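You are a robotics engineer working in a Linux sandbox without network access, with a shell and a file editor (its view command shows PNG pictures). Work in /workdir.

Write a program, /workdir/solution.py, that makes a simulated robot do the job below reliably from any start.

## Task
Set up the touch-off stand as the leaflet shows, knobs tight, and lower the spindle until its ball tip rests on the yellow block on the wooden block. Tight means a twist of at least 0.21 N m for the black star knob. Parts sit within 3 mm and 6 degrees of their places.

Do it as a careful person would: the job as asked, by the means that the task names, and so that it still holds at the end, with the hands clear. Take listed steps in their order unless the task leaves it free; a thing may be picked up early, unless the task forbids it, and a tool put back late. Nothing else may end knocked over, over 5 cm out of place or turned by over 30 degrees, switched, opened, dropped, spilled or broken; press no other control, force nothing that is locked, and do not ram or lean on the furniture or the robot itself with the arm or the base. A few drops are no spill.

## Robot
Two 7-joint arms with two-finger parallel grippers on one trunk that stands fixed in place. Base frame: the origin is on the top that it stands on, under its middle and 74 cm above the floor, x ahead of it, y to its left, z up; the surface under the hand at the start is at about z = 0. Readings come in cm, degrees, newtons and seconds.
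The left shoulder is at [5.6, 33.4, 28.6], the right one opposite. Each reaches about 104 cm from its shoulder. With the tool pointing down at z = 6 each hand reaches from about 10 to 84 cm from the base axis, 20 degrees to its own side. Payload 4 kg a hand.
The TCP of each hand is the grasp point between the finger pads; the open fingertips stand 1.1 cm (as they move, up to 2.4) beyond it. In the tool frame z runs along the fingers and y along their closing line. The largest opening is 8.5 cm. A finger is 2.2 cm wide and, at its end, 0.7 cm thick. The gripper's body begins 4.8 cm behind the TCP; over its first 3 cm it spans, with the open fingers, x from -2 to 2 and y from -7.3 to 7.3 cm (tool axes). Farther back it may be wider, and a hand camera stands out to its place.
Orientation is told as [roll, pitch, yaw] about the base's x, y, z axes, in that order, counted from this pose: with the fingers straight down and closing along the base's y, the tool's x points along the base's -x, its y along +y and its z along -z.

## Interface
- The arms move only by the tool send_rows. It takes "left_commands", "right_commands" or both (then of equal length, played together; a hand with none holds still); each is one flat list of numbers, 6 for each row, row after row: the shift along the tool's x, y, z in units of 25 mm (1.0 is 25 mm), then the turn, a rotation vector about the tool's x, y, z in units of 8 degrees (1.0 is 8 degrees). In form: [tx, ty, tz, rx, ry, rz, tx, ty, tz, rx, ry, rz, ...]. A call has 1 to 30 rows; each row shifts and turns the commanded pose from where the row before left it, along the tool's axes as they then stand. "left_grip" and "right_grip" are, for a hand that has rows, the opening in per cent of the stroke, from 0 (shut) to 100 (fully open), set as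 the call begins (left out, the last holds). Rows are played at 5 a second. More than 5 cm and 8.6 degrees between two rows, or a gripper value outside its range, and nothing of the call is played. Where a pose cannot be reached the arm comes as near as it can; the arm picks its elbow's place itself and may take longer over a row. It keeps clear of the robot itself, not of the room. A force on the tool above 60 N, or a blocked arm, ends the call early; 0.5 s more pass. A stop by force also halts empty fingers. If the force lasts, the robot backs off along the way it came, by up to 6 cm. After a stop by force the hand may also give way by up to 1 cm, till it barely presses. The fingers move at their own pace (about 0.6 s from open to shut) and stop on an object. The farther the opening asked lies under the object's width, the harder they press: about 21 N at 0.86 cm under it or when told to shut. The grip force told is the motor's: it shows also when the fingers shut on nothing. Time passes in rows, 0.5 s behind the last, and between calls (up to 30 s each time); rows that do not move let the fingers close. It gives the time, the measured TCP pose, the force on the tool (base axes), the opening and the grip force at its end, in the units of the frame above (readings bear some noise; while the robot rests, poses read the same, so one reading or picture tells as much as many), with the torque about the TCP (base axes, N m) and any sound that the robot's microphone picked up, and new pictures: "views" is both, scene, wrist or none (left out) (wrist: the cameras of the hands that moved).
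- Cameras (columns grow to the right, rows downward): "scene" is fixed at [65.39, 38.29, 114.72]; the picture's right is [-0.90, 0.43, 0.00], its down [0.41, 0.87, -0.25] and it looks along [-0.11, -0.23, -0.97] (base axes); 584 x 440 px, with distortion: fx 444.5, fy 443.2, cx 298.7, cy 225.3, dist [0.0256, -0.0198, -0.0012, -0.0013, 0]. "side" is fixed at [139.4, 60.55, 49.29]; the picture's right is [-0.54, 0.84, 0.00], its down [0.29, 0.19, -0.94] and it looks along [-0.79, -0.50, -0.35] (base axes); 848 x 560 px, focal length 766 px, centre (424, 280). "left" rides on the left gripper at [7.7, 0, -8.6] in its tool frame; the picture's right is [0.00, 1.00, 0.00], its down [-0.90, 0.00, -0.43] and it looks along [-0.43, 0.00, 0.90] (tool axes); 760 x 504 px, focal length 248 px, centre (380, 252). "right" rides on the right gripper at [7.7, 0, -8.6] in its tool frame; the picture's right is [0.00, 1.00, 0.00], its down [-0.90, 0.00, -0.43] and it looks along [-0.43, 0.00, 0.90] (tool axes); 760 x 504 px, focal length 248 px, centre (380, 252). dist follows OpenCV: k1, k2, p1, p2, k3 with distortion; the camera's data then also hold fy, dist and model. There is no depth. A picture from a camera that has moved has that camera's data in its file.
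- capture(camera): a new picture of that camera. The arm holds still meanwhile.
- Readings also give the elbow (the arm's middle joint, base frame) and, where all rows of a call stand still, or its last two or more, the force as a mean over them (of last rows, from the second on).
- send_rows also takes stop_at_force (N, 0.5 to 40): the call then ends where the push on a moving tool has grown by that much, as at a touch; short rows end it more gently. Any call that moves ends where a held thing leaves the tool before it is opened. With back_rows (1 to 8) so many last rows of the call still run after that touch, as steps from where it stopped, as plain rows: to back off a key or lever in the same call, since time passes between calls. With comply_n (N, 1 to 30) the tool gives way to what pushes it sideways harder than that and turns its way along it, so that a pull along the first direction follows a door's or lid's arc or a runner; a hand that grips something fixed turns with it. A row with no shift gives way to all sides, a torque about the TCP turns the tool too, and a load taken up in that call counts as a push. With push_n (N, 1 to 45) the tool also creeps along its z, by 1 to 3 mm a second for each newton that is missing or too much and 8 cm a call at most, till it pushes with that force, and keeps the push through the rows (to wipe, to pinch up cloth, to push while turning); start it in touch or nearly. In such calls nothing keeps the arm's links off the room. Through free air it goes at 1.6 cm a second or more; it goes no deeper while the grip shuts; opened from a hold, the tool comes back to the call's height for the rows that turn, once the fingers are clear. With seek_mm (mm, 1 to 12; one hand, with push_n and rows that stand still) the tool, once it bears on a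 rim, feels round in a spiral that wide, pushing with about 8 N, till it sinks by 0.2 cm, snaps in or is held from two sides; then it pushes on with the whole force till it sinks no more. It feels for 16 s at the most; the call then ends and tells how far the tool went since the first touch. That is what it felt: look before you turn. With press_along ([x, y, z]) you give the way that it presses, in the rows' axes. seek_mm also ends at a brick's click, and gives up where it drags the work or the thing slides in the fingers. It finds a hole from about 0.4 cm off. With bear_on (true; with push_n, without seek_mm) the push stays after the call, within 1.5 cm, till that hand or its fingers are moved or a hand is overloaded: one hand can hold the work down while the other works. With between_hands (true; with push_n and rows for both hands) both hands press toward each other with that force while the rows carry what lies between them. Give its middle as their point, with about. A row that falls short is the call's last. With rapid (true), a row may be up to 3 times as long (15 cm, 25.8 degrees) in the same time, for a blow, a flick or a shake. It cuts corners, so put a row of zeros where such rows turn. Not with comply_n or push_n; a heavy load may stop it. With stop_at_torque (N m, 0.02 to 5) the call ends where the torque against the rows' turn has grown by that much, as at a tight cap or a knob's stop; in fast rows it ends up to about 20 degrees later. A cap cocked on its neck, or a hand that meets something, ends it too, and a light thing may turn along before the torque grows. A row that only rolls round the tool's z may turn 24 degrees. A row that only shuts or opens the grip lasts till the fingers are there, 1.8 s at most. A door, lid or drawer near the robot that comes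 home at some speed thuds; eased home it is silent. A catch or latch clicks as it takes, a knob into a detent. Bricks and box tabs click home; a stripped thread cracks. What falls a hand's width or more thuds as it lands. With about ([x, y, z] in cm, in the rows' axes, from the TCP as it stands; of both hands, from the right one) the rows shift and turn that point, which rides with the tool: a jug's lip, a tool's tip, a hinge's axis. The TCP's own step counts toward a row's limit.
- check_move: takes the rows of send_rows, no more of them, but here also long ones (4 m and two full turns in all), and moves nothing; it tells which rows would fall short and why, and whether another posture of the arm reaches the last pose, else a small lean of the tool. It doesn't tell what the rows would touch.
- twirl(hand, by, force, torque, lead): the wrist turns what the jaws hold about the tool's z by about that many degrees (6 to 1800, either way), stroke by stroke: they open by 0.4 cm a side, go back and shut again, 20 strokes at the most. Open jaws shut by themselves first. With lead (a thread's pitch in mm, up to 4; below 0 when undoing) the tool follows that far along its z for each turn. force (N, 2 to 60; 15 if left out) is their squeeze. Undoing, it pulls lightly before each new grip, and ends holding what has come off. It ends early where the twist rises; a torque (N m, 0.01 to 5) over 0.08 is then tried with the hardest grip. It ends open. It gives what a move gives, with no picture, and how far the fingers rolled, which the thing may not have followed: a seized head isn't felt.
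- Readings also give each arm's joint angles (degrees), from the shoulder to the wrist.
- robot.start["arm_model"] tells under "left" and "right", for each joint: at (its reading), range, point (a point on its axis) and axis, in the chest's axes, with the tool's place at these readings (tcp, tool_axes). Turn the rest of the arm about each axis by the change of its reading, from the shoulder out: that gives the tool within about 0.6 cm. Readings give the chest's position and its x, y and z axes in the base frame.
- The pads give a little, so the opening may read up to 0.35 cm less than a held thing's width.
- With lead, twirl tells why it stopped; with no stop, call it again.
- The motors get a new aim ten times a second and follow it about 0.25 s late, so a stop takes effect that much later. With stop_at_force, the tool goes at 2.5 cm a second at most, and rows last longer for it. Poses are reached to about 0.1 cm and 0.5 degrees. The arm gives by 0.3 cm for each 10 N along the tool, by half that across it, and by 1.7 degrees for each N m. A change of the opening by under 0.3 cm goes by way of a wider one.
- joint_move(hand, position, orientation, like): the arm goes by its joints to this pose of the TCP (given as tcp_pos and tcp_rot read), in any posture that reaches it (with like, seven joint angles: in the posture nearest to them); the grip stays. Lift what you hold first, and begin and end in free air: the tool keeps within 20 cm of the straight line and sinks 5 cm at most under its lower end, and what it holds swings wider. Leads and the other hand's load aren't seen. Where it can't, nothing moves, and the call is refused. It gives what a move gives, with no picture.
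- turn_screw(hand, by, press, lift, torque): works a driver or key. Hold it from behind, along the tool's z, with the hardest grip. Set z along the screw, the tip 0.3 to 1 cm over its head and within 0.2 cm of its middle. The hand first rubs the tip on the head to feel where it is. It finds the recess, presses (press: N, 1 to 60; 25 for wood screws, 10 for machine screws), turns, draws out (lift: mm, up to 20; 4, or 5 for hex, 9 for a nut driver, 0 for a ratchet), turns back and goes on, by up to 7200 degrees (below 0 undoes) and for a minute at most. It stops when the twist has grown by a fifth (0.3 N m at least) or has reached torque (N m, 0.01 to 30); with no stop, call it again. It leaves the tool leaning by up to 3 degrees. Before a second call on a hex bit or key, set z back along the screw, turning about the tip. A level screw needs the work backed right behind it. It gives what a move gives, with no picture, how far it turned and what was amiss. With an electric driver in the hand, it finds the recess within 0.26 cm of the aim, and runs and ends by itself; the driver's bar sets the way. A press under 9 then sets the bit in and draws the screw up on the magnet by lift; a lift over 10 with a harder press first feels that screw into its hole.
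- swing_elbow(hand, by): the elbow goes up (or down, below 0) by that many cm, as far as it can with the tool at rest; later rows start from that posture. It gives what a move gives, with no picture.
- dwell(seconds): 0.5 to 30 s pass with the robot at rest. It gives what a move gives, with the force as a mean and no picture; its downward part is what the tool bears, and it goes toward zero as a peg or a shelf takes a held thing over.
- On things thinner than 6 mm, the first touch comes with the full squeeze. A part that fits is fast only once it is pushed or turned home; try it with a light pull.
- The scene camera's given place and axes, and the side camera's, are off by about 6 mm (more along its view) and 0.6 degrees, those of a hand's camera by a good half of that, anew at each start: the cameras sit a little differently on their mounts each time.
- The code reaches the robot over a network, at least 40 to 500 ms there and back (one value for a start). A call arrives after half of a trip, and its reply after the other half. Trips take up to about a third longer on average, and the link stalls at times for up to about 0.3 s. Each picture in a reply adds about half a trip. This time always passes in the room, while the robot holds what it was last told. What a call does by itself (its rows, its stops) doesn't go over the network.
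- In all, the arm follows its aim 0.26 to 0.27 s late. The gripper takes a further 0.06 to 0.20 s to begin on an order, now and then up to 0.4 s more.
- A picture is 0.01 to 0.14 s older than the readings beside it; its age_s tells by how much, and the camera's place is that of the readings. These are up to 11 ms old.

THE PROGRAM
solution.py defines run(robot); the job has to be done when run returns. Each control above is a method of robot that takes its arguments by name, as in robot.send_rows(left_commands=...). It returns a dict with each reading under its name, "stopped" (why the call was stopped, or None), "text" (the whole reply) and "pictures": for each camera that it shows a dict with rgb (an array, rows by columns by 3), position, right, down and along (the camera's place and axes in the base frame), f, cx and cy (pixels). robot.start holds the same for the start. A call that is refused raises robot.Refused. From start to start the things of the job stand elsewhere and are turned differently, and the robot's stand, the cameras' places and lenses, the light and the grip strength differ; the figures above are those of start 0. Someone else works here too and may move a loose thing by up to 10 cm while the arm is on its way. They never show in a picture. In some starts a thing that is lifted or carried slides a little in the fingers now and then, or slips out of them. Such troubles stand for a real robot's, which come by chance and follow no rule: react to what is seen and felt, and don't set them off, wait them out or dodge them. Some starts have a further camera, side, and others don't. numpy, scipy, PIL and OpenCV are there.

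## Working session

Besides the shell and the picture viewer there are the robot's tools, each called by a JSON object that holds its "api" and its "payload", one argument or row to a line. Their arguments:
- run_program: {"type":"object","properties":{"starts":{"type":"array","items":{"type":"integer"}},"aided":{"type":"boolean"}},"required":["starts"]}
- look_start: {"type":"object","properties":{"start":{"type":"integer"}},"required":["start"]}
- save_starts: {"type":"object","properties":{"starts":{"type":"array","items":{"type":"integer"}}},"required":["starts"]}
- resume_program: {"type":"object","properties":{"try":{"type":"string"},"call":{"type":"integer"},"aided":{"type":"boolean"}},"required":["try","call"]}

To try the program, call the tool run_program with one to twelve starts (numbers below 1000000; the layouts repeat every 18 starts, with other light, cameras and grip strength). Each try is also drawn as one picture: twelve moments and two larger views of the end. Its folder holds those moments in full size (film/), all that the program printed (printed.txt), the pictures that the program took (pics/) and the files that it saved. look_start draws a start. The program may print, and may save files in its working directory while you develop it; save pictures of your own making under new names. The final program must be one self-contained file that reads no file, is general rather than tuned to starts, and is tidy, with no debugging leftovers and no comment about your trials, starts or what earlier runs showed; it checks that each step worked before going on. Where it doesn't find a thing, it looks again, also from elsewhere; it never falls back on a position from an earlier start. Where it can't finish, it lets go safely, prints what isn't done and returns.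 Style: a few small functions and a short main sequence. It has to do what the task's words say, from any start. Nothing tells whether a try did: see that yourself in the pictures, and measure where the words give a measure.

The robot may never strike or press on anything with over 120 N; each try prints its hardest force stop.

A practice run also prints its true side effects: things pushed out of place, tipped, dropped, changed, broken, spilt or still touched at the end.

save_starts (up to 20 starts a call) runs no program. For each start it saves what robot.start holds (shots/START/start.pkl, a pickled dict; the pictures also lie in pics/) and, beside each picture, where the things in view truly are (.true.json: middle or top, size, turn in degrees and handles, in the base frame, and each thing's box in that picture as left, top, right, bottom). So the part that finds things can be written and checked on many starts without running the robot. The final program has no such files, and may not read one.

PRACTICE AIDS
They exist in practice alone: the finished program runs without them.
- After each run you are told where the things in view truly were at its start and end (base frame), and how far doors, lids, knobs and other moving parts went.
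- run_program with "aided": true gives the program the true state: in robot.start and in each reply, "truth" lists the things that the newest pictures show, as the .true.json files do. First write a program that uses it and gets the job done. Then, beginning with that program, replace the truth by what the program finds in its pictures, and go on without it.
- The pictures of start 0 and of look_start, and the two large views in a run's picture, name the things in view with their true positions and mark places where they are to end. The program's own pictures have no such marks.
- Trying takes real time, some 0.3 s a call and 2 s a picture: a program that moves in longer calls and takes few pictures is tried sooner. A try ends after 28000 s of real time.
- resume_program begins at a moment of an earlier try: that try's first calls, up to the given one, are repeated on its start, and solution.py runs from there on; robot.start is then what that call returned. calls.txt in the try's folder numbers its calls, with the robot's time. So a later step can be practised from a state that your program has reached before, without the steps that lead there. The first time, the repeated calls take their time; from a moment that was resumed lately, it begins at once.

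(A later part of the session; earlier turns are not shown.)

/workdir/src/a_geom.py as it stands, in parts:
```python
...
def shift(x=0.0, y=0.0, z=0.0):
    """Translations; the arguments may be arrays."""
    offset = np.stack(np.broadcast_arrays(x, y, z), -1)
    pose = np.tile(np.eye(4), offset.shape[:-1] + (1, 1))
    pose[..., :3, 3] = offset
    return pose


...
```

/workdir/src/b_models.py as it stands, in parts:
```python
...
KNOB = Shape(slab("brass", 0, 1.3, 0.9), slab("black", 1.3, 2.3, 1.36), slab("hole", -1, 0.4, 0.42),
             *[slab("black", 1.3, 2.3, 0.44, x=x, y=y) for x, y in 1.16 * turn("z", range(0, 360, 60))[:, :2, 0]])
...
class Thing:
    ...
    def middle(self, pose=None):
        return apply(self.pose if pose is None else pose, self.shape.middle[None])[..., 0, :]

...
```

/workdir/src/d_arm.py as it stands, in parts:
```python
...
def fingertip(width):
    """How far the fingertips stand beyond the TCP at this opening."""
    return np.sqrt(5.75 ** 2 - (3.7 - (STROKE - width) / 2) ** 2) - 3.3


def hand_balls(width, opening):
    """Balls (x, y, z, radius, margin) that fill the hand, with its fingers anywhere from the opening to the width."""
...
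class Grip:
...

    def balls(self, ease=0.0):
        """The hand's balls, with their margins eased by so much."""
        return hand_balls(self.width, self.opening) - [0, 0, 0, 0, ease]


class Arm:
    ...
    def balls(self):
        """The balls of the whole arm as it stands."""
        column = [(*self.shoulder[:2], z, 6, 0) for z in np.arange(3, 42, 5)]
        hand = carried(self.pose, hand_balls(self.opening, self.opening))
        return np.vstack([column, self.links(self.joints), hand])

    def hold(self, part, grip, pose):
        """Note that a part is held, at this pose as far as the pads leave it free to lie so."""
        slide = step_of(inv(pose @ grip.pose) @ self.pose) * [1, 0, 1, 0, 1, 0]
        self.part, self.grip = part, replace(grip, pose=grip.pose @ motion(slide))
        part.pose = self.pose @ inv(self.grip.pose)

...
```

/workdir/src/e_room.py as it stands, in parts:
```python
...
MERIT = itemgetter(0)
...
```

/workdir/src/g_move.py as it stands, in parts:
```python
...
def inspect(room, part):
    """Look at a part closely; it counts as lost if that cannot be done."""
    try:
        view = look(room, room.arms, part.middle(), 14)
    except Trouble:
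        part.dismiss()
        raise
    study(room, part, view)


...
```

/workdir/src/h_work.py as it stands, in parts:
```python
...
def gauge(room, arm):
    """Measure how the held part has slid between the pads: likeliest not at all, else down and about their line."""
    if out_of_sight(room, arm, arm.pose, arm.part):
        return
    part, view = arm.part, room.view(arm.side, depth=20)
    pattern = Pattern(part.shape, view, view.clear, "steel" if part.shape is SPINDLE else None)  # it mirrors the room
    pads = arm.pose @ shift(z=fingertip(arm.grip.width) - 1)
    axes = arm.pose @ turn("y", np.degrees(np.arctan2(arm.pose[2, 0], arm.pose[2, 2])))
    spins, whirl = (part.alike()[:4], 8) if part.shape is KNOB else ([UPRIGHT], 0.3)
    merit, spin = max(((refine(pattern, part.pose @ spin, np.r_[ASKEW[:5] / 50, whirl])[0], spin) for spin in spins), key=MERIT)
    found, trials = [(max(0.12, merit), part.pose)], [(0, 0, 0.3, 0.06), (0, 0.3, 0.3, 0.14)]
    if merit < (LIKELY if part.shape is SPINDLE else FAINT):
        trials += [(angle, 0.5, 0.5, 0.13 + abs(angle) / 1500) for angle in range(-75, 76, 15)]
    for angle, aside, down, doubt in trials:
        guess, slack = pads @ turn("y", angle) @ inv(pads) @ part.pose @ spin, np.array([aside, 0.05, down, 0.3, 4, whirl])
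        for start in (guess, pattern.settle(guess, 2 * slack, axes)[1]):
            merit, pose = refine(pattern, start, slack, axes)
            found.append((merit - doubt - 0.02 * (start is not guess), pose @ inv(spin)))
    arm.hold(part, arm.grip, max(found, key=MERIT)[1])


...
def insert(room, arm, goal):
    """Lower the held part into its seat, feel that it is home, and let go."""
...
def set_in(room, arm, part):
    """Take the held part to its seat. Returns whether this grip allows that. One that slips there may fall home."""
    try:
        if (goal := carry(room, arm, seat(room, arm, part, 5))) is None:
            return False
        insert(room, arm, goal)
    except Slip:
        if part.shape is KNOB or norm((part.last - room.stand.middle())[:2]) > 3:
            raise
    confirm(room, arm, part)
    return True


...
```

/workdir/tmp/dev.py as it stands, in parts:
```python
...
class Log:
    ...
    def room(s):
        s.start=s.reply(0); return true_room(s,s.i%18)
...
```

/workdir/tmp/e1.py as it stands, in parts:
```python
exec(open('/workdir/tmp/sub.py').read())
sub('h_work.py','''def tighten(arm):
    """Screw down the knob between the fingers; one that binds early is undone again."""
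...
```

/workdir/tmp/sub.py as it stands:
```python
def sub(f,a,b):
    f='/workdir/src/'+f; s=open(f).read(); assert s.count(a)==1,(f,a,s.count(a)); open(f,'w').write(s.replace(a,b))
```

```bash
cd /workdir; cat src/e_room.py; cat tmp/tail.py; cat tmp/t72.py
```

```text
# ---------------------------------------------------------------- the room: what is where

FLAT = np.array([0.3, 0.3, 0, 0, 0, 3])  # slack of a thing that lies on a level
ASKEW = np.array([0.5, 0.5, 0.5, 8, 8, 8])  # and of one that may lean on something
FAINT, LIKELY, SURE = 0.38, 0.5, 0.66  # merits of a sighting
MERIT = itemgetter(0)


class Room:
    """The robot and all that is known about the things around it."""

    def __init__(self, robot):
        self.robot, self.arms = robot, [Arm(robot, "left"), Arm(robot, "right")]
        self.cameras = [camera for camera in ("left", "right", "scene", "side") if camera in robot.start["pictures"]]
        self.stand = Thing("stand", STAND, "plate", resting(STAND, UPRIGHT))
        self.leaflet = Thing("leaflet", LEAFLET, "white", (shift(z=13.47) @ turn("x", 60))[None])
        self.parts = parts_in_order()
        self.table = np.array([[-12, -75, 0.0], [112, 75, 0]])  # two corners
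        self.wall = []

    def solids(self, *without):
        things = [thing for thing in (self.stand, self.leaflet, *self.parts) if thing.pose is not None]
        holder = [(HOLDER, self.stand.pose @ shift(21.55, -3.55))] if self.stand in things else []
        return [(thing.shape, thing.pose) for thing in things if thing not in without] + holder + POLE

    def loose(self, *without):
        return [part for part in self.parts if part.pose is not None and not part.seated and part not in without]

    def other(self, arm):
        return self.arms[arm is self.arms[0]]

    def obstacles(self, arm, *without):
        """What an arm has to keep clear of while the other one is parked."""
        other = self.other(arm)
        return self.solids(arm.part, *without) + arm.solids(arm.joints)[:1] + other.solids(other.parked())

    def clearance(self, balls, solids, limit=3.0):
        """The gap of each ball, less its margin, to the table, the wall and the solids."""
        centres, size = balls[..., :3].astype(np.float32), balls[..., 3] + balls[..., 4]
        gap = np.minimum(centres[..., 2] - size, limit)
        for shape, pose in solids + self.wall:
            local = apply(inv(pose).astype(np.float32), centres)
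            near = shape.boxes(local, (size + gap)[..., None].clip(0))
            gap[near] = np.minimum(gap[near], shape.distance(local[near]) - size[near])
        return gap

    def space(self, points, *without):
        """How far points are from the things, the wall and the arms' bases."""
        solids = self.solids(*without) + self.wall + [(COLUMN, shift(*arm.shoulder)) for arm in self.arms]
        return np.min([shape.distance(apply(inv(pose), points)) for shape, pose in solids], 0)

    def hidden(self, eyes, point):
        """How far the line of sight from each eye to a point runs through things that do not lie at the point."""
        line = np.linspace(eyes, np.broadcast_to(point, eyes.shape), 24)[:-1]
        return sum((shape.distance(apply(inv(pose), line)) < 0.6).sum(0) for shape, pose in self.solids()
                   if not shape.boxes(apply(inv(pose), point[None]), 0)[0] or shape is STAND)

    def view(self, camera, picture=None, depth=np.inf):
        """A new picture or the given one, with the robot left out as far as it is nearer than the depth."""
        picture = picture or self.robot.capture(camera=camera)["pictures"][camera]
        pose = next((arm.pose @ arm.mount for arm in self.arms if arm.side == camera), camera_pose(picture))
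        balls = np.vstack([arm.balls() for arm in self.arms])[:, :4]
        return View(picture, pose, balls[norm(balls[:, :3] - pose[:3, 3], axis=1) < depth])

    def mask(self, view, thing, level):
        """The pixels over the table that show neither the robot nor another known thing that rises above the level."""
        beyond = np.ones_like(view.clear)
        view.cover(beyond, grid(*np.linspace(*self.table, 30).T[:2], [0]))
        mask = view.clear * (1 - beyond)
        for shape, pose in self.solids(thing):
            for hull in shape.hulls:
                points = apply(pose, hull)
                if points[:, 2].max() > level + 0.002:
                    view.cover(mask, points)
        return mask

    def levels(self, thing):
        """Opposite corners of each level that the thing could lie on."""
        levels = [self.table]
        wood, yellow, bridge = self.parts[:3]
        for base, bare in ((self.stand, True), (wood, wood.seated and not yellow.seated), (bridge, bridge.seated)):
            if bare and thing.holds:
                top = apply(base.pose, base.shape.hulls[1 if base is wood else 0])
                levels.append(np.array([[*top[:, :2].min(0), top[:, 2].max()], top.max(0)]))
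        return levels


def over(point, low, high):
    """Whether a point lies over the level with these corners."""
    return ((point > low - 0.3) & (point < high + 0.3))[:2].all()


def refine(pattern, pose, slack, axes=np.eye(4)):
    """Fit a pose to the edges in the pattern's view. Returns its merit, by edges and colours, and the pose."""
    pose, _, share = fit(pattern.shape, pose, [pattern.view], slack, axes)
    return (share + pattern.scores(pose[None, None], 900)[0, 0]) / 2, pose


def sightings(room, thing, view):
    """Merit and pose of the likeliest sightings of a thing in a view."""
    for low, high in room.levels(thing):
        pattern = Pattern(thing.shape, view, room.mask(view, thing, low[2]))
        raised = [0, 0, thing.middle(thing.rests[0])[2] * (thing is not room.stand)]
        spots = pattern.spots(thing.colours, low + raised, high, 1 if low[2] else 3)
        found = [(score - thing.doubt(pose), pose) for score, pose in pattern.search(thing.rests, spots, low[2])]
        for score, pose in sorted(found, key=MERIT)[-2:]:
            if score > 0.3 and over(thing.middle(pose), low, high):
                merit, pose = refine(pattern, pose, FLAT)
                yield merit - thing.doubt(pose), pose


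def find(room, things, views, least=LIKELY):
    """Search the views for those things whose places are not known. Of two at one spot, the better sighting wins."""
    def claim(least):
        for merit, thing, pose in sorted(found, key=MERIT, reverse=True):
            if merit > least and thing.pose is None and not any(other.covers(thing.middle(pose)) for other in things):
                thing.pose = pose

    found = []
    for view, thing in itertools.product(views, sorted(things, key=lambda thing: thing.shape is KNOB)):
        if thing.pose is None:
            found += [(merit, thing, pose) for merit, pose in sightings(room, thing, view)]
            claim(SURE + 0.04)
    claim(least)


def recognise(room, part, view, thorough):
    """Merit and pose of a part about where it should be in a close view, and how much of that place shows."""
    points = apply(part.pose, part.shape.points)
    level = max([0] + [low[2] for low, high in room.levels(part)
                       if low[2] < points[:, 2].min() + 0.6 and over(part.middle(), low, high)])
    pattern = Pattern(part.shape, view, room.mask(view, part, level))
    shown = pattern.mask[view.pixels(points)].mean()
    found = [refine(pattern, part.pose, FLAT) if shown > 0.3 else (0, part.pose)]
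    if shown > 0.3 and (thorough or found[0][0] < SURE):
        spots = [part.middle()[:2], *pattern.spots(part.colours, part.middle() - [4, 4, 0], part.middle() + 4, 1)]
        starts = sorted(pattern.search(part.rests, spots, level), key=MERIT)[-4:]
        found += [refine(pattern, pose, FLAT) for _, pose in starts]
    merit, pose = max(found, key=lambda each: each[0] - part.doubt(each[1]))
    if thorough and part.shape is KNOB:
        merit, pose = max([(merit, pose)] + [refine(pattern, pose @ spin, FLAT) for spin in part.alike()[1:4]], key=MERIT)
    if thorough and shown > 0.3 and merit < SURE + 0.1:
        better, askew = refine(pattern, pattern.settle(pose, ASKEW)[1], ASKEW)
        if better > merit + 0.08 and apply(askew, part.shape.points)[:, 2].min() > level - 0.25:
            merit, pose = better, askew
    return merit, pose, shown


def study(room, part, view):
    """Bring up to date what is known of a part and its neighbours; the part should be about where it was."""
    place, merit = part.middle(), 0
    for each in [other for other in room.loose(part) if norm(other.middle() - place) < 22] + [part]:
        merit, pose, shown = recognise(room, each, view, each is part)
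        if merit > LIKELY:
            each.pose = pose
        elif shown > 0.85 or each is part:
            each.lose()
    find(room, room.parts, [view])
    if part.pose is None:
        part.missed.append(place)
    if merit <= LIKELY:
        raise Trouble(f"the {part.name} is not where it seemed to be")


def find_leaflet(room, views):
    """The leaflet stands somewhere behind the stand; all views vote on where."""
    places = np.vstack([[0, 28], grid(range(-22, 23, 2), range(16, 43, 2))])
    poses = room.stand.pose @ shift(*places.T) @ turn("z", range(-40, 41, 5))[:, None] @ room.leaflet.rests
    patterns = [Pattern(LEAFLET, view, room.mask(view, room.leaflet, 0)) for view in views]
    guess = poses.reshape(-1, 4, 4)[sum(pattern.scores(poses, 500) for pattern in patterns).argmax()]
    found = [refine(pattern, pattern.settle(guess, FLAT * 2)[1], FLAT) for pattern in patterns]
    room.leaflet.pose = max([(FAINT, None), *found], key=MERIT)[1]


def measure_leaflet(room, views):
    """Fit the leaflet to its edges in all of the views at once, from several guesses."""
    guesses = LEAFLET.moved(room.leaflet.pose, np.eye(4), RANDOM.normal(size=(14, 6)) * [1.5, 1.5, 0, 0, 0, 3])
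    found = [fit(LEAFLET, guess, views, FLAT * 5, reach=2.5)[::-2] for guess in guesses]
    room.leaflet.pose = max([(LIKELY, room.leaflet.pose), *found], key=MERIT)[1]


def measure_table(room, views):
    """Find the table's edges by its colour. The wall stands along the edge behind the stand."""
    def corners(views):
        spots = grid(range(-14, 125), range(-80, 80), [0])
        green = np.any([(view.likeness["table"] * view.clear)[view.pixels(spots)] > 0.7 for view in views], 0)
        green = cv2.morphologyEx(green.reshape(139, 160).astype(np.uint8), cv2.MORPH_OPEN, np.ones((5, 5)))
        return np.quantile(np.vstack([spots[green.ravel() > 0], [0, 0, 0]]), [0.003, 0.997], axis=0)

    room.table, behind = corners(views), np.round(room.stand.pose[:3, 1])
    edge = max(*corners(views[:2]) @ behind, *room.table @ behind - 3, *(arm.shoulder @ behind + 9 for arm in room.arms))
    facing = turn("z", np.degrees(np.arctan2(behind[1], behind[0])))
    room.wall = [(Shape(slab("any", 0, 200, 10, 200, 1)), facing @ shift(edge + 10.5))]




# ================= development tail
import pickle as _pickle, time as _time, traceback as _tb
np.set_printoptions(precision=2, suppress=True, linewidth=200)
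_print = print
def print(*a, **k):
    with open("dev.txt", "a") as f: _print(*a, file=f)
    if not str(a[0]).startswith(" "): _print(*a)
_LOG = []; _CAP = [800, 2600]
class _Rec:
    def __init__(s, robot):
        s.r, s.start, s.Refused, s.clock, s.t0, s.truth = robot, robot.start, robot.Refused, 0, _time.time(), robot.start.get("truth")
        _LOG.append(("start", {}, s.strip(robot.start)))
    def strip(s, r):
        return {**r, "pictures": {c: {k: v for k, v in p.items() if k != "rgb"} for c, p in r.get("pictures", {}).items()}}
    def __getattr__(s, name):
        def f(**k):
            if len(_LOG) > _CAP[0] or s.clock > _CAP[1]: raise RuntimeError('development cap')
            try: r = getattr(s.r, name)(**k)
            except s.Refused as e:
                _LOG.append((name, k, str(e))); print("      REFUSED", len(_LOG) - 1, name, e); raise
            _LOG.append((name, k, s.strip(r))); s.clock = r.get("clock", s.clock); s.truth = r.get("truth") or s.truth
            h = k.get("hand") or ("left" if "left_commands" in k else "right")
            odd = [l for l in r.get("text", "").split("\n") if "sound" in l or "heard" in l]
            if name == "twirl": print("      twirl", len(_LOG) - 1, r.get("fingers rolled"), r.get("strokes"), r["stopped"], r[h + "_tcp_pos"], r[h + "_joint angles"], odd)
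            elif r.get("stopped") or odd: print("      stop", len(_LOG) - 1, name, r.get("stopped", "")and r["stopped"][:70], r.get(h + "_tcp_pos"), r.get(h + "_contact_force"), r.get(h + "_moment"), odd)
            if name == "joint_move" and not r["stopped"]:
                d = abs(np.array(r[h + "_joint angles"]) - k["like"]).max()
                if d > 8: print("      posture differs", len(_LOG) - 1, np.round(k["like"]), r[h + "_joint angles"])
            return r
        return f
_R = [None]
def _say(*a): print(f"  [{len(_LOG) - 1} t{_R[0].clock:.0f}/{_time.time() - _R[0].t0:.0f}]", *a, flush=True)
def _true(part):
    key = {"wooden block": "wood", "yellow block": "yellow"}.get(part.name, part.name.split()[-1])
    ts = [t for t in _R[0].truth or [] if key in t["name"]]
    if not ts or part.pose is None: return ""
    t = min(ts, key=lambda t: norm(part.middle() - t["centre"]))
    return f"err {part.middle() - t['centre']} true tilt {t['tilt']}"
def _wrap(name, after):
    f = globals()[name]
    def g(*a, **k):
        pre = a[1].grip.pose if name == "gauge" else None
        r = f(*a, **k); after(r, *a, **({"pre": pre} if name == "gauge" else {})); return r
    globals()[name] = g
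_M = []
_wrap("refine", lambda r, *a: _M.append(r))
def _top(n): return " ".join(f"{m:.2f}" for m, _ in _M[-n:])
_wrap("calibrate", lambda r, room, arm: _say("calibrated", arm.side, step_of(room.stand.pose).round(3).tolist(), step_of(arm.mount)))
_wrap("take_stock", lambda r, room: _say("stock", room.table.tolist(), [(p.name[:4], None if p.pose is None else p.middle().round(1).tolist()) for p in room.parts + [room.leaflet]]) or [_say("   ", p.name, _true(p)) for p in room.parts])
_wrap("recognise", lambda r, room, part, view, thorough: thorough and _say("recognise", part.name, f"merit {r[0]:.2f} shown {r[2]:.2f} moved", part.middle(r[1]) - part.middle(), f"tilt {tilt(r[1][2, 2]):.0f}"))
_wrap("study", lambda r, room, part, view: _say("study", part.name, part.middle(), _true(part)))
_wrap("measure_leaflet", lambda r, room, views: _say("leaflet", apply(room.leaflet.pose, np.array([[0, 0, 0.]]))[0] + 2.18 * unit(room.leaflet.pose[:3, 1] * [1, 1, 0]), np.degrees(np.arctan2(*room.leaflet.pose[1::-1, 0])).round(1), [(t["centre"], t["yaw"]) for t in _R[0].start.get("truth") or [] if "leaflet" in t["name"]]))
_wrap("pick", lambda r, room, arm, part, grip, q: _say("picked", part.name, arm.side, f"tilt {tilt(-arm.pose[2, 2]):.0f} width {arm.opening} off", step_of(inv(grip.pose) @ arm.grip.pose)))
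_wrap("gauge", lambda r, room, arm, pre: _say("gauge", _top(5), "slid", apply(inv(arm.grip.pose), arm.part.shape.middle[None])[0] - apply(inv(pre), arm.part.shape.middle[None])[0], f"ry {step_of(inv(arm.grip.pose) @ pre)[4]:.1f}", _true(arm.part)))
_wrap("lower", lambda r, arm, goal, entry: _say("lowered", f"{r} off", step_of(inv(goal) @ arm.part.pose), f"tool tilt {tilt(-arm.pose[2, 2]):.0f}"))
_wrap("shows_seated", lambda r, room, part, view: _say("seated?", part.name, r, _top(1), step_of(inv(room.stand.pose @ part.seat) @ _M[-1][1]), _true(part)))
for _n in ("drag", "shove", "make_reachable"): _wrap(_n, lambda r, *a, _n=_n: _say(_n, "done"))
_wrap("lay_down", lambda r, room, arm: _say("laid down"))
_wrap("search", lambda r, room, part: _say("found", part.name, part.middle(), f"tilt {tilt(part.pose[2, 2]):.0f}", _true(part)))
_wrap("install", lambda r, room, part: _say("== installed", part.name, r, f"cpu {_time.process_time():.0f}"))
#CHAOS
_run = run
def run(robot):
    _R[0] = _Rec(robot); _say("begin", _time.strftime("%H:%M:%S"), list(robot.start["pictures"]))
    try: _run(_R[0])
    except Exception: _tb.print_exc(); print(_tb.format_exc())
    finally: _say("end", _time.strftime("%H:%M:%S")); _pickle.dump(_LOG, open("log.pkl", "wb"))
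import glob,os,re,sys
a,b={'y':('installed wooden','installed yellow'),'s':('installed bushing','installed spindle'),'w':('stock','installed wooden'),'b':('installed yellow','installed bridge'),'u':('installed second knob','installed bushing')}[sys.argv[1]]
for d in sorted(glob.glob('/workdir/runs/0*_start1??')):
    if int(os.path.basename(d)[:3])<int(sys.argv[2]) or not os.path.exists(d+'/log.pkl'): continue
    f=d+'/dev.txt' if os.path.exists(d+'/dev.txt') else d+'/printed.txt'; t=open(f).read()
    if a not in t or b not in t: continue
    t=t[t.index(a):t.index(b)]; out=[]
    for l in t.split('\n'):
        n=lambda s:[float(x) for x in re.findall(r'-?\d+\.\d*',s)]
        if 'gauge' in l: v=n(l.split('slid')[1]); out.append(f'g({v[0]:.2f},{v[2]:.2f},{v[3]:.0f})' if any(v) else 'g')
        elif 'lowered' in l: v=n(l.split('off')[1]); out.append(f'L{v[2]:.2f}/{l.split()[-1]}')
        elif 'seated?' in l: v=n(l.split('seated?')[1]); out.append(f'[{v[0]:.2f} z{v[3]:.2f} {v[4]:.1f} {v[5]:.1f}]')
        elif 'sank' in l: out.append('seek')
        elif 'laid down' in l: out.append('DOWN')
        elif l.startswith('the '): out.append('<'+l.split()[-1]+'>')
    print(os.path.basename(d)[-3:],*out)
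```

```bash
cd /workdir; export OMP_NUM_THREADS=1 OPENBLAS_NUM_THREADS=1; cp -r src tmp/bak/src_021; for k in y w b; do echo "== $k"; python3 tmp/t72.py $k 18; done
```

```text
== y
124 g(0.00,-0.11,-0) L0.15/1 [0.77 z0.13 0.2 1.8]
125 g L0.00/0 [0.81 z0.08 -0.2 -0.5]
126 g L-0.02/30 DOWN g(0.00,-0.03,-2) L0.15/10 [0.75 z0.10 0.1 -0.7]
127 g L0.09/23 [0.81 z0.10 -0.2 -1.4]
128 g(0.00,-0.08,-1) L0.09/1 [0.79 z0.07 -0.2 0.6]
129 g(-0.00,-0.27,7) g(0.00,0.00,-0) L0.60/7 DOWN g(0.00,-0.06,-0) L0.11/1 [0.80 z0.05 -0.7 0.8]
130 g L-0.00/0 [0.72 z0.10 -0.5 0.8]
131 g L0.02/0 [0.82 z0.04 -0.2 2.0]
132 g(0.01,-0.10,1) L0.12/7 [0.80 z0.06 -0.4 1.3]
133 g L-0.02/0 [0.81 z0.03 -0.2 -1.2]
134 g(0.00,-0.01,-1) L-0.00/1 [0.81 z0.03 -0.4 1.5]
135 g(-0.03,-0.06,0) L0.07/23 [0.84 z0.05 -0.1 1.1]
136 g L0.01/8 [0.68 z0.05 -0.8 -0.1]
137 g(0.02,-0.06,-2) g(0.01,-0.02,1) L0.14/16 DOWN g(-0.01,0.08,-0) L0.14/8 [0.75 z0.07 -0.1 1.6]
138 g L0.06/8 [0.77 z0.07 -0.4 -0.4]
139 g(-0.03,-0.08,-0) L0.57/22 g seek [0.83 z-0.02 -0.3 1.4]
140 g(0.00,0.26,-0) L0.07/0 [0.82 z0.06 -0.3 -0.7]
141 g L0.00/0 [0.78 z0.08 -0.2 -1.2]
142 g(0.00,-0.12,0) L0.11/0 [0.80 z0.11 0.1 0.9]
143 g L0.08/0 [0.76 z0.07 -0.1 -1.1]
144 g L-0.01/30 DOWN g L0.12/8 [0.75 z0.10 0.3 -0.8]
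145 g(-0.03,-0.07,-0) L0.16/23 [0.85 z0.05 -0.1 -1.2]
146 g L0.05/0 [0.80 z0.08 -0.0 -1.0]
147 g(0.00,-0.06,-0) L0.06/0 [0.79 z0.07 -0.4 1.6]
148 g(0.00,-0.15,-1) L0.67/1 g(0.00,0.00,-1) seek [0.63 z0.00 -0.5 1.3]
149 g L0.06/0 [0.81 z0.08 0.1 1.8]
150 g(0.02,-0.18,0) L0.23/7 [0.74 z0.14 -0.4 1.1]
151 g L0.02/0 [0.79 z0.04 -0.1 -1.5]
152 g(-0.06,0.47,-3) L0.31/11 [0.78 z0.03 -0.2 1.4]
153 g L0.03/22 [0.83 z0.06 -0.4 1.3]
154 g(-0.03,0.27,-2) L0.05/9 [0.70 z-0.01 -1.5 -0.0]
155 g(0.05,-0.19,-0) L0.53/16 g seek <home> g L0.56/16 g seek <home> g L0.64/16 g seek <home> g L0.20/16 DOWN g L0.20/7 [0.80 z0.14 0.1 1.4]
156 g(-0.01,0.09,-2) L0.30/10 [0.79 z0.11 -0.7 2.1]
157 g(-0.02,-0.05,-0) L0.52/23 g <home> g(0.11,0.27,1) L0.66/24 g seek [0.87 z0.06 -0.4 1.5]
158 <block> <grip> g(-0.00,-0.01,-1) L0.04/1 [0.79 z0.04 -0.4 -1.1]
159 g(0.00,-0.07,-1) L0.12/1 [0.77 z0.07 -0.3 -1.1]
== w
124 g L-0.04/8 DOWN g L0.02/7 [0.75 z-0.11 0.8 0.8]
125 g L0.01/8 [0.80 z-0.09 0.3 -1.3]
126 g L0.00/8 [0.76 z-0.06 -0.2 -0.8]
127 g(0.16,1.22,14) L0.03/21 DOWN g L-0.00/7 [0.77 z-0.01 0.9 -0.9]
128 g(0.00,-0.02,-1) L0.14/9 [0.79 z-0.02 0.1 0.7]
129 g(-0.00,0.03,1) L1.09/7 g(0.01,-0.05,-0) [0.75 z-0.11 -0.3 1.3]
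130 g(-0.02,0.12,0) L-0.10/8 [0.78 z-0.13 0.3 0.5]
131 <block> g L0.01/8 [0.78 z-0.14 -0.0 1.4]
132 g L-0.01/7 [0.79 z-0.07 0.5 0.9]
133 g L0.05/0 DOWN g L0.01/8 [0.81 z-0.14 0.1 -1.9]
134 g L0.00/8 [0.80 z-0.08 0.3 0.8]
135 g L-0.02/0 [0.70 z-0.06 -0.3 0.6]
136 g L0.00/8 [0.83 z-0.12 0.1 -1.7]
137 g L0.02/7 [0.80 z-0.09 0.5 1.1]
138 <block> <grip> g(0.01,-0.08,-0) L0.09/8 [0.80 z-0.01 -0.1 -0.6]
139 g L-0.01/8 [0.77 z-0.06 0.4 -0.9]
140 g(4.02,0.99,-0) g(1.08,0.22,-6) L0.06/14 DOWN g L0.44/7 g(-0.05,0.38,0) [0.73 z-0.13 -0.3 -1.7]
141 g(-0.13,1.01,0) L0.01/7 [0.81 z-0.07 0.2 -1.2]
142 g(-0.03,-0.27,2) L-0.10/10 DOWN g(-0.00,0.01,-0) L1.38/7 g(0.01,-0.04,1) seek [0.81 z-0.09 -0.1 0.5]
143 g L0.00/8 [0.77 z-0.06 0.1 -1.3]
144 <block> <grip> g L1.16/7 g [0.81 z-0.04 0.6 -0.9]
145 g(0.10,0.79,9) L0.11/17 DOWN g [0.79 z-0.08 0.0 -1.1]
146 g L-0.00/7 [0.81 z-0.05 0.2 -0.8]
147 g(-0.01,0.07,-1) L-0.06/8 [0.78 z-0.12 -0.0 0.7]
148 g L1.23/8 g seek [0.78 z-0.09 0.7 0.9]
149 g L-0.03/8 [0.74 z-0.10 -0.2 1.0]
150 <fingers> g L0.00/8 [0.74 z-0.07 -0.4 0.8]
151 g L-0.03/0 DOWN g L0.01/7 [0.79 z-0.16 -0.1 -1.7]
152 g(0.00,-0.00,-0) L0.01/8 [0.78 z-0.13 0.3 0.4]
153 g L-0.01/8 [0.78 z-0.08 0.6 0.8]
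154 g L-0.01/8 [0.77 z-0.06 -0.1 -0.6]
155 g(0.01,-0.10,-1) L0.09/8 [0.81 z0.01 -0.0 1.5]
156 g(-0.06,0.50,1) L0.08/7 [0.80 z-0.05 0.4 -1.3]
157 g L-0.02/8 [0.76 z-0.04 0.4 -0.7]
158 g(0.00,-0.01,-0) L0.02/8 [0.76 z-0.07 0.3 -1.0]
159 g L0.03/7 [0.83 z-0.06 0.1 -0.8]
== b
124 <fingers> g L0.01/0 [0.85 z-0.06 -0.1 -0.0]
125 g L-0.00/22 [0.85 z0.05 0.1 0.1]
126 g L0.03/31 [0.84 z0.03 0.1 -0.2]
127 g L0.17/0 [0.85 z-0.06 0.3 0.2]
128 g(0.01,-0.03,-0) L0.02/23 [0.83 z0.01 -0.1 -0.6]
129 <bridge> <grip> g(-0.00,-0.04,-0) L1.25/8 g(0.00,0.00,-0) [0.88 z-0.01 -0.2 0.1]
130 <bridge> <grip> g(0.01,0.08,-0) L-0.09/7 [0.83 z-0.10 -0.1 0.1]
131 g(-0.00,-0.03,-0) L0.02/0 [0.87 z0.02 0.3 0.3]
132 g L0.00/8 [0.86 z0.04 -0.1 -0.0]
133 <fingers> g L0.03/37 [0.86 z0.02 0.1 -0.3]
134 g L-0.01/7 [0.86 z-0.05 -0.2 0.1]
135 g(-0.00,-0.06,-0) L0.05/0 [0.85 z0.01 0.0 -0.2]
136 g(-0.00,0.24,0) L0.02/0 [0.86 z-0.04 0.2 -0.1]
137 g(0.01,-0.05,0) L0.08/7 [0.87 z-0.00 0.2 0.4]
138 g L0.01/53 DOWN g L-0.03/8 [0.86 z0.05 0.4 -0.0]
139 g L0.01/7 [0.88 z0.05 -0.5 0.1]
140 g(-0.00,-0.05,0) L0.07/0 [0.85 z-0.00 -0.1 -0.4]
141 g(-0.12,0.90,-1) L0.05/9 [0.84 z-0.00 -0.0 -0.1]
142 g(0.00,-0.15,-1) g L0.16/0 [0.88 z0.01 -0.0 0.0]
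143 g L0.00/23 [0.86 z0.01 0.2 -0.2]
144 g L0.01/30 [0.82 z-0.06 0.6 -0.1]
145 g L0.00/0 [0.88 z0.05 0.2 0.1]
146 <bridge> g(0.01,-0.06,-1) L0.06/16 [0.86 z0.04 -0.0 -0.3]
147 g(0.00,0.00,-0) L0.02/8 [0.87 z-0.05 -0.1 0.2]
148 g L1.40/7 g seek [0.86 z0.00 -0.1 0.0]
149 g L0.04/0 [0.85 z-0.03 0.1 0.1]
150 g(0.02,-0.12,0) L0.10/7 [0.83 z0.10 0.1 0.2]
151 <short> g L-0.00/38 [0.85 z0.03 0.1 -0.1]
152 g L-0.01/8 [0.88 z-0.05 -0.1 0.3]
153 g(0.00,0.03,-0) L-0.02/0 [0.83 z-0.06 -0.1 -0.3]
154 <fingers> g L0.00/0 [0.86 z-0.03 -0.2 0.2]
155 g(0.03,-0.22,0) L0.22/7 [0.88 z0.17 0.1 0.4]
156 <fingers> g(-0.01,0.01,0) L1.23/30 g(-0.01,0.02,0) <short> g(-0.00,0.30,-1) L0.03/1 [0.84 z-0.05 -0.0 -0.1]
157 g L0.70/8 g(0.10,0.69,-0) [0.87 z-0.02 -0.1 0.2]
158 g(0.00,0.00,-0) L0.01/0 [0.84 z-0.03 -0.0 -0.3]
159 g(0.01,-0.07,0) L0.07/8 [0.85 z0.00 -0.2 -0.4]
```

```bash
cd /workdir; export OMP_NUM_THREADS=1 OPENBLAS_NUM_THREADS=1; for k in u s; do echo "== $k"; python3 tmp/t72.py $k 18; done; cat tmp/sub.py; cat tmp/mock.py
```

```text
== u
124 g L0.08/0 [0.69 z0.11 0.0 0.1]
125 g L0.00/0 [0.75 z0.05 -0.1 0.0]
126 g L0.05/0 [0.75 z0.09 -0.2 -0.1]
127 g L0.02/0 [0.69 z0.08 0.2 0.3]
128 g L0.03/0 [0.76 z0.09 -0.1 -0.1]
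129 g(-0.00,-0.10,-1) L1.56/2 g(-0.00,0.01,1) <home> g(0.00,-0.01,-1) L0.14/1 [0.72 z0.13 -0.3 -0.1]
130 g(-0.02,0.03,2) L-0.16/35 [0.63 z-0.07 -0.3 0.3]
131 g L0.06/0 [0.72 z0.10 0.2 0.5]
132 g L0.17/8 [0.65 z0.08 -0.1 0.1]
133 <bushing> <fingers> <grip> <fingers> g(0.00,0.53,-1) L1.35/1 g <home> g L-0.51/1 [0.72 z0.09 -0.3 -0.2]
134 g L0.38/37 [0.60 z-0.01 0.2 0.1]
135 g L0.18/8 [0.67 z0.11 -0.0 0.3]
136 g(-0.00,0.31,-1) L-0.16/2 [0.73 z0.09 -0.1 -0.0]
137 g(-0.00,-0.01,-1) L0.30/14 [0.74 z0.06 -0.7 -0.5]
138 g(-0.01,-0.07,-0) L0.21/7 [0.73 z0.08 -0.1 -0.4]
139 g L-0.26/7 [0.75 z-0.01 -1.2 0.2]
140 <fingers> <fingers> g(-0.04,0.04,-1) L-0.16/49 DOWN <fingers> g(0.06,0.06,3) L-0.04/50 DOWN g(-0.01,-0.01,-1) L0.53/36 [0.75 z0.03 -0.4 -0.6]
141 g L0.13/0 [0.74 z0.10 0.1 0.2]
142 g(0.00,-0.07,0) L0.22/0 [0.79 z0.08 0.0 0.2]
143 g(0.00,-0.10,-1) L0.11/1 [0.78 z0.07 -0.2 -0.3]
144 g(-0.00,0.08,-1) L1.25/1 g(-0.00,0.08,5) <home> g L1.13/4 g(0.00,0.04,5) <home> g L1.23/9 g <home> g L-0.22/9 DOWN g L0.18/0 [0.70 z0.07 0.2 -0.2]
145 g(-0.00,-0.08,0) L0.01/1 [0.73 z0.09 0.1 0.1]
146 g L0.07/0 [0.76 z0.13 -0.2 -0.1]
147 g L1.46/0 g <home> g(0.00,0.06,-2) L0.09/2 [0.73 z0.13 -0.1 0.3]
148 g L0.18/38 [0.60 z-0.08 0.1 0.3]
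149 g L-0.08/0 [0.69 z0.11 0.2 0.1]
150 g(0.00,0.01,-1) L0.09/6 [0.68 z0.09 -0.4 0.3]
151 g L0.22/7 [0.72 z0.07 -0.0 -0.2]
152 g(-0.01,0.01,0) L0.40/37 [0.58 z-0.05 -0.2 -0.3]
153 g L0.08/7 [0.74 z0.10 -0.3 0.4]
154 g(0.00,-0.07,-1) L-0.00/1 [0.75 z0.09 -0.2 0.1]
155 g(-0.02,-0.08,-1) L0.25/15 [0.77 z0.08 -0.7 -0.9]
156 <fingers> g(0.08,0.07,2) L-0.09/49 DOWN <fingers> <grip> <fingers> <find> <lies> <find>
157 g L0.23/7 [0.77 z0.09 -0.3 -0.1]
158 g(0.00,0.01,-1) L0.13/7 [0.71 z0.09 -0.5 -0.6]
159 g L0.05/0 [0.79 z0.10 -0.2 0.1]
== s
124 g L0.02/83 [0.30 z0.03 -0.1 -0.9] [0.71 z-0.12 -0.5 -0.6]
125 g(-1.22,3.66,-39) L0.10/52 [0.61 z-0.08 -1.2 -0.7]
126 g(-0.05,0.03,0) L-0.08/60 [0.58 z0.02 -1.0 -0.3]
127 g L2.45/45 g seek [0.68 z-0.07 -0.2 0.5]
128 g(-0.02,0.01,1) L-0.06/67 [0.69 z0.01 0.5 -0.3]
129 g(-0.05,0.01,1) L-0.12/82 [0.54 z-0.07 1.7 -1.0]
130 g(-0.12,0.24,1) L2.30/74 g [0.60 z-0.10 0.1 0.0]
131 g(0.09,-0.07,1) L0.00/51 [0.60 z0.03 -1.8 2.0]
132 g(-0.05,-0.03,-0) L0.07/59 [0.48 z-0.09 -0.5 2.1]
133 g(0.09,-0.09,0) L0.04/45 [0.65 z0.02 0.2 0.9]
134 g(-0.15,0.17,1) L-0.09/60 [0.57 z0.03 -1.6 1.7]
135 g(-0.04,-0.01,-0) L0.06/75 [0.49 z-0.03 -0.4 0.3]
136 g(-0.07,-0.02,1) L0.07/76 [0.50 z-0.02 -0.3 -0.5]
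137 g(0.02,0.01,-0) L-0.00/67 [0.68 z-0.00 0.4 -0.7]
138 g(-0.16,0.12,-16) L-0.88/69 <home> g L-0.90/69 <home> g L-0.91/69 <home> g(0.30,0.79,9) L0.04/30 DOWN <be> g(-0.09,0.02,0) L-0.06/75 [0.65 z-0.07 0.5 1.2]
139 g L0.01/67 [0.45 z-0.05 -0.5 0.7]
140 g L2.37/68 g [0.50 z-0.04 -0.2 -0.6]
141 g L2.41/52 g [0.47 z-0.16 0.1 -1.6]
142 g(-0.03,-0.00,0) L0.08/83 [0.25 z0.09 1.4 0.8] [0.65 z0.02 0.7 -0.5]
143 g(-0.51,2.30,-25) L0.04/65 [0.63 z-0.06 0.3 0.7]
144 g(-0.10,0.06,0) L-0.13/60 [0.44 z-0.02 0.2 1.3]
145 <fingers> <be> <way> <way> <way> <way> <way> <way> <way> <way> <way> <way> <way> <way> <way> <way> <way> <way> <way> <way> <way> <way> <way> <way> <way> <way> <way> <way> <way> <way> <way> <way> <way> <way> <way> <way> <way>
146 g(-0.07,0.03,1) L-0.13/66 [0.54 z-0.00 0.9 -0.3]
147 g(-0.05,0.01,0) L-0.07/83 [0.53 z-0.03 2.0 -0.8]
148 g L0.55/75 g <home> <be> <find> <be> <find>
149 g(-0.04,0.17,2) L-0.01/51 [0.56 z0.03 0.2 0.3]
150 g(-0.05,-0.03,0) L0.16/60 [0.19 z-0.09 0.4 -0.3] [0.59 z0.02 1.0 -0.6]
151 g(0.08,-0.08,1) L2.41/44 g seek [0.50 z-0.00 0.5 0.1]
152 g(-0.03,0.01,0) L-0.07/67 [0.62 z0.08 -0.3 -0.5]
153 g L0.03/75 [0.37 z0.04 -0.6 0.8] [0.61 z-0.08 -0.2 1.5]
154 <fingers> g L0.07/75 [0.42 z-0.00 1.1 -0.2]
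155 g(-0.04,-0.02,-1) L0.08/66 [0.56 z-0.06 -0.2 -0.3]
157 g(0.59,0.25,2) L2.32/70 g seek <home> g(0.11,0.04,1) L0.07/71 [0.46 z-0.05 -0.6 0.8]
158 g L0.04/60 [0.56 z-0.05 -0.4 0.3]
159 g(-0.03,-0.02,-1) L0.12/52 [0.40 z-0.05 0.7 -0.8]
def sub(f,a,b):
    f='/workdir/src/'+f; s=open(f).read(); assert s.count(a)==1,(f,a,s.count(a)); open(f,'w').write(s.replace(a,b))
exec(open('/workdir/tmp/dev.py').read())
import copy
VERBOSE='-v' in sys.argv
class Mock:
    class Refused(Exception): pass
    def __init__(s,i):
        s.start=start(i); s.world=true_room(Still(i),i); s.clock=0; s.hops=0; s.pics=0; s.turns=0; s.gap=9
        s.q={a.side:a.joints for a in s.world.arms}; s.T={a.side:a.pose for a in s.world.arms}; s.w={'left':8.5,'right':8.5}; s.held={}
        s.A={a.side:a for a in s.world.arms}
    def reply(s,stopped=None,**k):
        r=dict(stopped=stopped,**k)
        for h,a in s.A.items():
            r[h+'_tcp_pos']=s.T[h][:3,3]; r[h+'_joint angles']=s.q[h]*a.signs; r[h+'_grip_width']=s.w[h]
            with warnings.catch_warnings(action='ignore'): r[h+'_tcp_rot']=Rotation.from_matrix((s.T[h]@DOWN)[:3,:3]).as_euler('xyz',degrees=True)
        return r
    def place(s,h,T):
        s.T[h]=T
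        if h in s.held: p,rel=s.held[h]; p.pose=T@rel
    def joint_move(s,hand,position,orientation,like):
        q=np.array(like)*s.A[hand].signs; dt=abs(q-s.q[hand]).max()/20+.9; s.clock+=dt; s.hops+=1
        s.q[hand]=q; s.place(hand,s.A[hand].chain(q)[2])
        if VERBOSE: print('      hop',hand,q.round().astype(int),s.T[hand][:3,3].round(),'%.0fs'%dt)
        return s.reply()
    def twirl(s,hand,by,**k):
        s.held.pop(hand,None); s.w[hand]=4.4; s.turns+=1; s.clock+=88; assert by>0
        return s.reply(None if s.turns%2 else 'the torque asked for',**{'fingers rolled':by})
    def send_rows(s,stop_at_force=None,**k):
        h='left' if 'left_commands' in k else 'right'; rows=np.reshape(k[h+'_commands'],(-1,6))*[2.5,2.5,2.5,8,8,8]
        assert len(rows)<=30 and norm(rows[:,:3],axis=1).max()<5 and norm(rows[:,3:],axis=1).max()<8.6
        s.clock+=.7+max(len(rows)*.2,norm(rows[:,:3],axis=1).sum()/2.5*bool(stop_at_force))
        if h+'_grip' in k:
            s.w_before=s.w[h]; s.w[h]=k[h+"_grip"]*.085
            if s.w[h]>0:
                p=s.held.pop(h,[None])[0]
                if p and apply(p.pose,p.shape.points)[:,2].min()>3 and norm((p.pose-s.world.stand.pose@p.seat)[:3,3])>1: p.pose=shift(z=-apply(p.pose,p.shape.points)[:,2].min())@p.pose
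            elif s.w_before>0:
                best=0
                for p in s.world.parts:
                    if norm(p.middle()-s.T[h][:3,3])>12: continue
                    rel=inv(p.pose)@s.T[h]
                    for w in np.arange(s.w_before,max(1,best),-.05):
                        hit=[p.shape.distance(apply(rel,grid(np.linspace(-1.05,1.05,9),[k*w/2],fingertip(w)-np.arange(0.03,3.7,.2)))).min()<0 for k in BOTH]
                        if any(hit):
                            s.w[h]=best=w; s.held[h]=p,inv(rel)
                            if VERBOSE: print('      contact',p.name,w)
                            break
        if not rows.any(): return s.reply()
        for row in rows:
            T=s.T[h]@motion(row); qs=s.A[h].postures(T); ok=~np.isnan(qs).any(1)
            if not ok.any(): print('      SHORT',h,T[:3,3],s.q[h]); return s.reply()
            s.q[h]=qs[ok][abs(qs[ok]-s.q[h]).max(1).argmin()]; down=T[2,3]<s.T[h][2,3]; s.place(h,T)
            if h in s.held and down:
                p=s.held[h][0]; S=s.world.stand.pose@p.seat; low=apply(p.pose,p.shape.points)[:,2].min()
                floor=S[2,3]+p.fall if norm((p.pose-S)[:2,3])<.3 and p.pose[2,2]>.99 else 0
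                if low<floor: s.place(h,shift(z=floor-low)@T); return s.reply('force')
            b=s.world.parts[2]
            if s.w[h]==0:
                tip=(T@shift(z=fingertip(0)))[:3,3]; d=tip[:2]-b.middle()[:2]
                if tip[2]<1.7 and 1<norm(d)<2.2: b.pose=shift(*(d-unit(d)))@b.pose
                elif not down and abs(row[:3]@T[2,:3])<.05 and h not in s.held:
                    for p in s.world.loose():
                        if p is b and norm(d)<2.2: continue
                        way=unit(T[:3,:3]@row[:3])*[1,1,0]
                        for _ in range(30):
                            if p.shape.distance(apply(inv(p.pose),tip[None]+[0,0,.3]))[0]>.7: break
                            p.pose=shift(*.1*way)@p.pose
                        if (abs(apply(inv(s.world.stand.pose)@p.pose,p.shape.points))[:,:2]>[13.5,6]).any(1).all(): p.pose=shift(z=-apply(p.pose,p.shape.points)[:,2].min())@p.pose
        return s.reply()
def view(room,camera,picture=None,depth=0): room.robot.pics+=picture is None
Room.view=view
def study(room,part,view):
    t=room.robot.world.parts[room.parts.index(part)]; near=norm(t.middle()-part.middle())<3; part.pose=t.pose.copy()
    for p in room.loose(): p.pose=room.robot.world.parts[room.parts.index(p)].pose.copy()
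    if not near: raise Trouble('moved')
def find(room,things,views,least=0):
    for p,t in zip(room.parts,room.robot.world.parts):
        if p.pose is None: p.pose=t.pose.copy()
def gauge(room,arm): room.robot.pics+=1
def shows_seated(room,part,view):
    t=room.robot.world.parts[room.parts.index(part)]; return norm((t.pose-room.stand.pose@part.seat)[:3,3])<1
def find_stand(room,pictures):
    w=room.robot.world; room.stand.pose,room.leaflet.pose,room.table,room.wall=w.stand.pose,w.leaflet.pose,w.table,w.wall; return [None]*3
def measure_leaflet(*a): pass
def calibrate(room,arm):
    x, y, _ = room.stand.pose[:3, 3] - arm.shoulder
    yaws = np.degrees(np.arctan2(y, x)) + 180 - np.copysign(90, arm.joints[6]) * np.array([1, 0, -1])
    points = apply(room.stand.pose, grid((-9, 0, 9), [0], [0]))
    views = [look(room, [arm], point, 22, (yaw - 10, yaw, yaw + 10)) for point, yaw in zip(points, yaws)]
    arm.calibrated=True; return views
def traced(name):
    f=globals()[name]
    def g(room,*a):
        if name=='pick': T=a[0].chain(a[3])[2]; print(f"    pick {a[1].name} {a[0].side} tilt {tilt(-T[2,2]):.0f} t={room.robot.clock:.0f}")
        elif name=='insert': print(f"    insert tilt {tilt(-a[0].pose[2,2]):.0f}",a[0].joints.round().astype(int))
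        else: print('   ',name)
        r=f(room,*a)
        if name in ('drag','shove'): print('     ->',room.robot.world.parts[room.parts.index(a[0])].middle())
        return r
    globals()[name]=g
for n in ('lay_down','drag','shove','make_reachable','search')+('pick','insert')*(VERBOSE or '-p' in sys.argv): traced(n)
_ch=cheapest; _cg=choose_grip; _C=[]
def cheapest(*a): r=_ch(*a); _C.append(r[0]); return r
def choose_grip(room,part,aim,spare):
    _C.clear(); t0=time.process_time(); r=_cg(room,part,aim,spare)
    if '-c' in sys.argv: print('       grip',part.name,aim.__name__,spare,np.array(_C),'%.0fs'%(time.process_time()-t0))
    return r
if __name__=='__main__':
  for i in [int(a) for a in sys.argv[1:] if a[0]!='-']:
    m=Mock(i); t0=time.process_time(); print('start',i); run(m); print(f'  clock {m.clock:.0f} hops {m.hops} pics {m.pics} cpu {time.process_time()-t0:.0f}',flush=True)
```

```bash
cd /workdir; export OMP_NUM_THREADS=1 OPENBLAS_NUM_THREADS=1; python3 - <<'E'
import sys; sys.path.insert(0,'tmp')
from sub import sub
sub('h_work.py','''    arm.hold(part, arm.grip, max(found, key=MERIT)[1])
''','''    pose = max(found, key=MERIT)[1]
    rise = (part.middle(pose) - part.middle())[2]
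    arm.hold(part, arm.grip, shift(z=-rise * (0 < rise < 0.25)) @ pose)  # a slight rise is an error of the picture
''')
sub('h_work.py','''Returns whether this grip allows that. One that slips there may fall home."""''','''Returns whether this grip allows that. One that is lost there may be home."""''')
sub('h_work.py','''    except Slip:
        if part.shape is KNOB or norm((part.last - room.stand.middle())[:2]) > 3:
            raise
''','''    except Trouble:
        place = part.last if part.pose is None else part.middle()
        if arm.part or part.shape is KNOB or norm((place - room.stand.middle())[:2]) > 3:
            raise
''')
sub('d_arm.py','''    def balls(self, ease=0.0):
        """The hand's balls, with their margins eased by so much."""
        return hand_balls(self.width, self.opening) - [0, 0, 0, 0, ease]
''','''    def balls(self, ease=0.0):
        """The balls of the hand that holds the part and lets it go, with their margins eased by so much."""
        tips = hand_balls(self.width, self.width)
        return np.vstack([hand_balls(self.width, self.opening), tips[tips[:, 2] > fingertip(self.width) - 0.5]]) - [0, 0, 0, 0, ease]
''')
E
grep -n "\.balls(" src/*.py; grep -n Slip src/*.py tmp/tail.py tmp/chaos.py; cat tmp/dev.py | head -30
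```

```text
src/e_room.py:62:        balls = np.vstack([arm.balls() for arm in self.arms])[:, :4]
src/f_plan.py:117:        extra, joints[live] = assess(room, arm, poses[live], grip.balls(), room.obstacles(arm), HOVER)
src/f_plan.py:121:        cost, _, g, _ = cheapest(room, arm, targets, grips, costs, grip.balls())
src/f_plan.py:142:        balls = np.vstack([balls, carried(inv(arm.grip.pose), arm.part.shape.balls())])
src/h_work.py:35:    cost, _ = assess(room, arm, goal[None], grip.balls(0.1), room.obstacles(arm), HOVER)
src/h_work.py:78:        _, index, _, posture = cheapest(room, arm, targets, arm.grip.pose[None], 0, arm.grip.balls(ease))
src/h_work.py:84:        cost, _ = assess(room, arm, tool[None], arm.grip.balls(ease), room.obstacles(arm), targets.rise)
src/h_work.py:187:    gaps = room.clearance(carried(ways @ shift(z=1.5) @ bridge.pose, bridge.shape.balls()), solids).min((0, 2))
src/a_geom.py:26:class Slip(Trouble):
src/d_arm.py:141:            raise Slip(f"the {part.name} left the fingers")
import pickle,json,glob,sys,time
for f in sorted(glob.glob('/workdir/src/[a-z]_*.py')): exec(compile(open(f).read(),f,'exec'))
np.set_printoptions(precision=2,suppress=True,linewidth=170)
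SHAPES={'wood':WOOD,'yellow':YELLOW,'bridge':BRIDGE,'bushing':BUSHING,'knob':KNOB,'spindle':SPINDLE,'leaflet':LEAFLET}
def key(t):
    for k in SHAPES:
        if k in t['name']: return k
def true_pose(t):
    k=key(t); sh=SHAPES[k]
    if k=='leaflet': return shift(*t['centre'][:2])@turn('z',t['yaw'])@shift(y=-2.18,z=13.47)@turn('x',60)
    if k=='spindle': return shift(*t['centre'])@turn('z',t['yaw']-90)@turn('y',t['tilt'])@shift(z=-6.4)
    return shift(*t['centre'])@turn('z',t['yaw'])@turn('x',t['tilt'])@shift(z=-t['size'][2]/2)
def truth(i):
    d={}
    for f in glob.glob(f'/workdir/shots/{i}/pics/*.true.json'):
        for t in json.load(open(f))['things']: d[(t['name'],tuple(t['centre']))]=t
    return [d[k] for k in sorted(d)]
def start(i): return pickle.load(open(f'/workdir/shots/{i}/start.pkl','rb'))
STARTS=list(range(36))+[44,62]
def draw(im,v,sh,T,col=(0,255,0),k=1):
    E=sh.edges((inv(T)@v.pose)[:3,3])
    for p in v.project(apply(T,E[:,:3])): cv2.circle(im,tuple(((p+.5)*k).astype(int)),0 if k<3 else 1,col,-1)

STANDS={0:(50,9.6,180),17:(40,9.5,180),3:(60,-9.53,0),5:(50,-9.55,0),9:(25.4,5,-90),11:(25.4,-14.6,-90),13:(25.4,10,-90),14:(25.5,-4.8,-90)}
for a,bs in {0:(1,2,7,10,12),3:(4,6,8,16),9:(15,)}.items():
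    for b in bs: STANDS[b]=STANDS[a]
def stand_pose(i):
    x,y,a=STANDS[i%18]; return shift(x,y)@turn('z',a)
class Still:
    def __init__(s,i): s.start=start(i)
```

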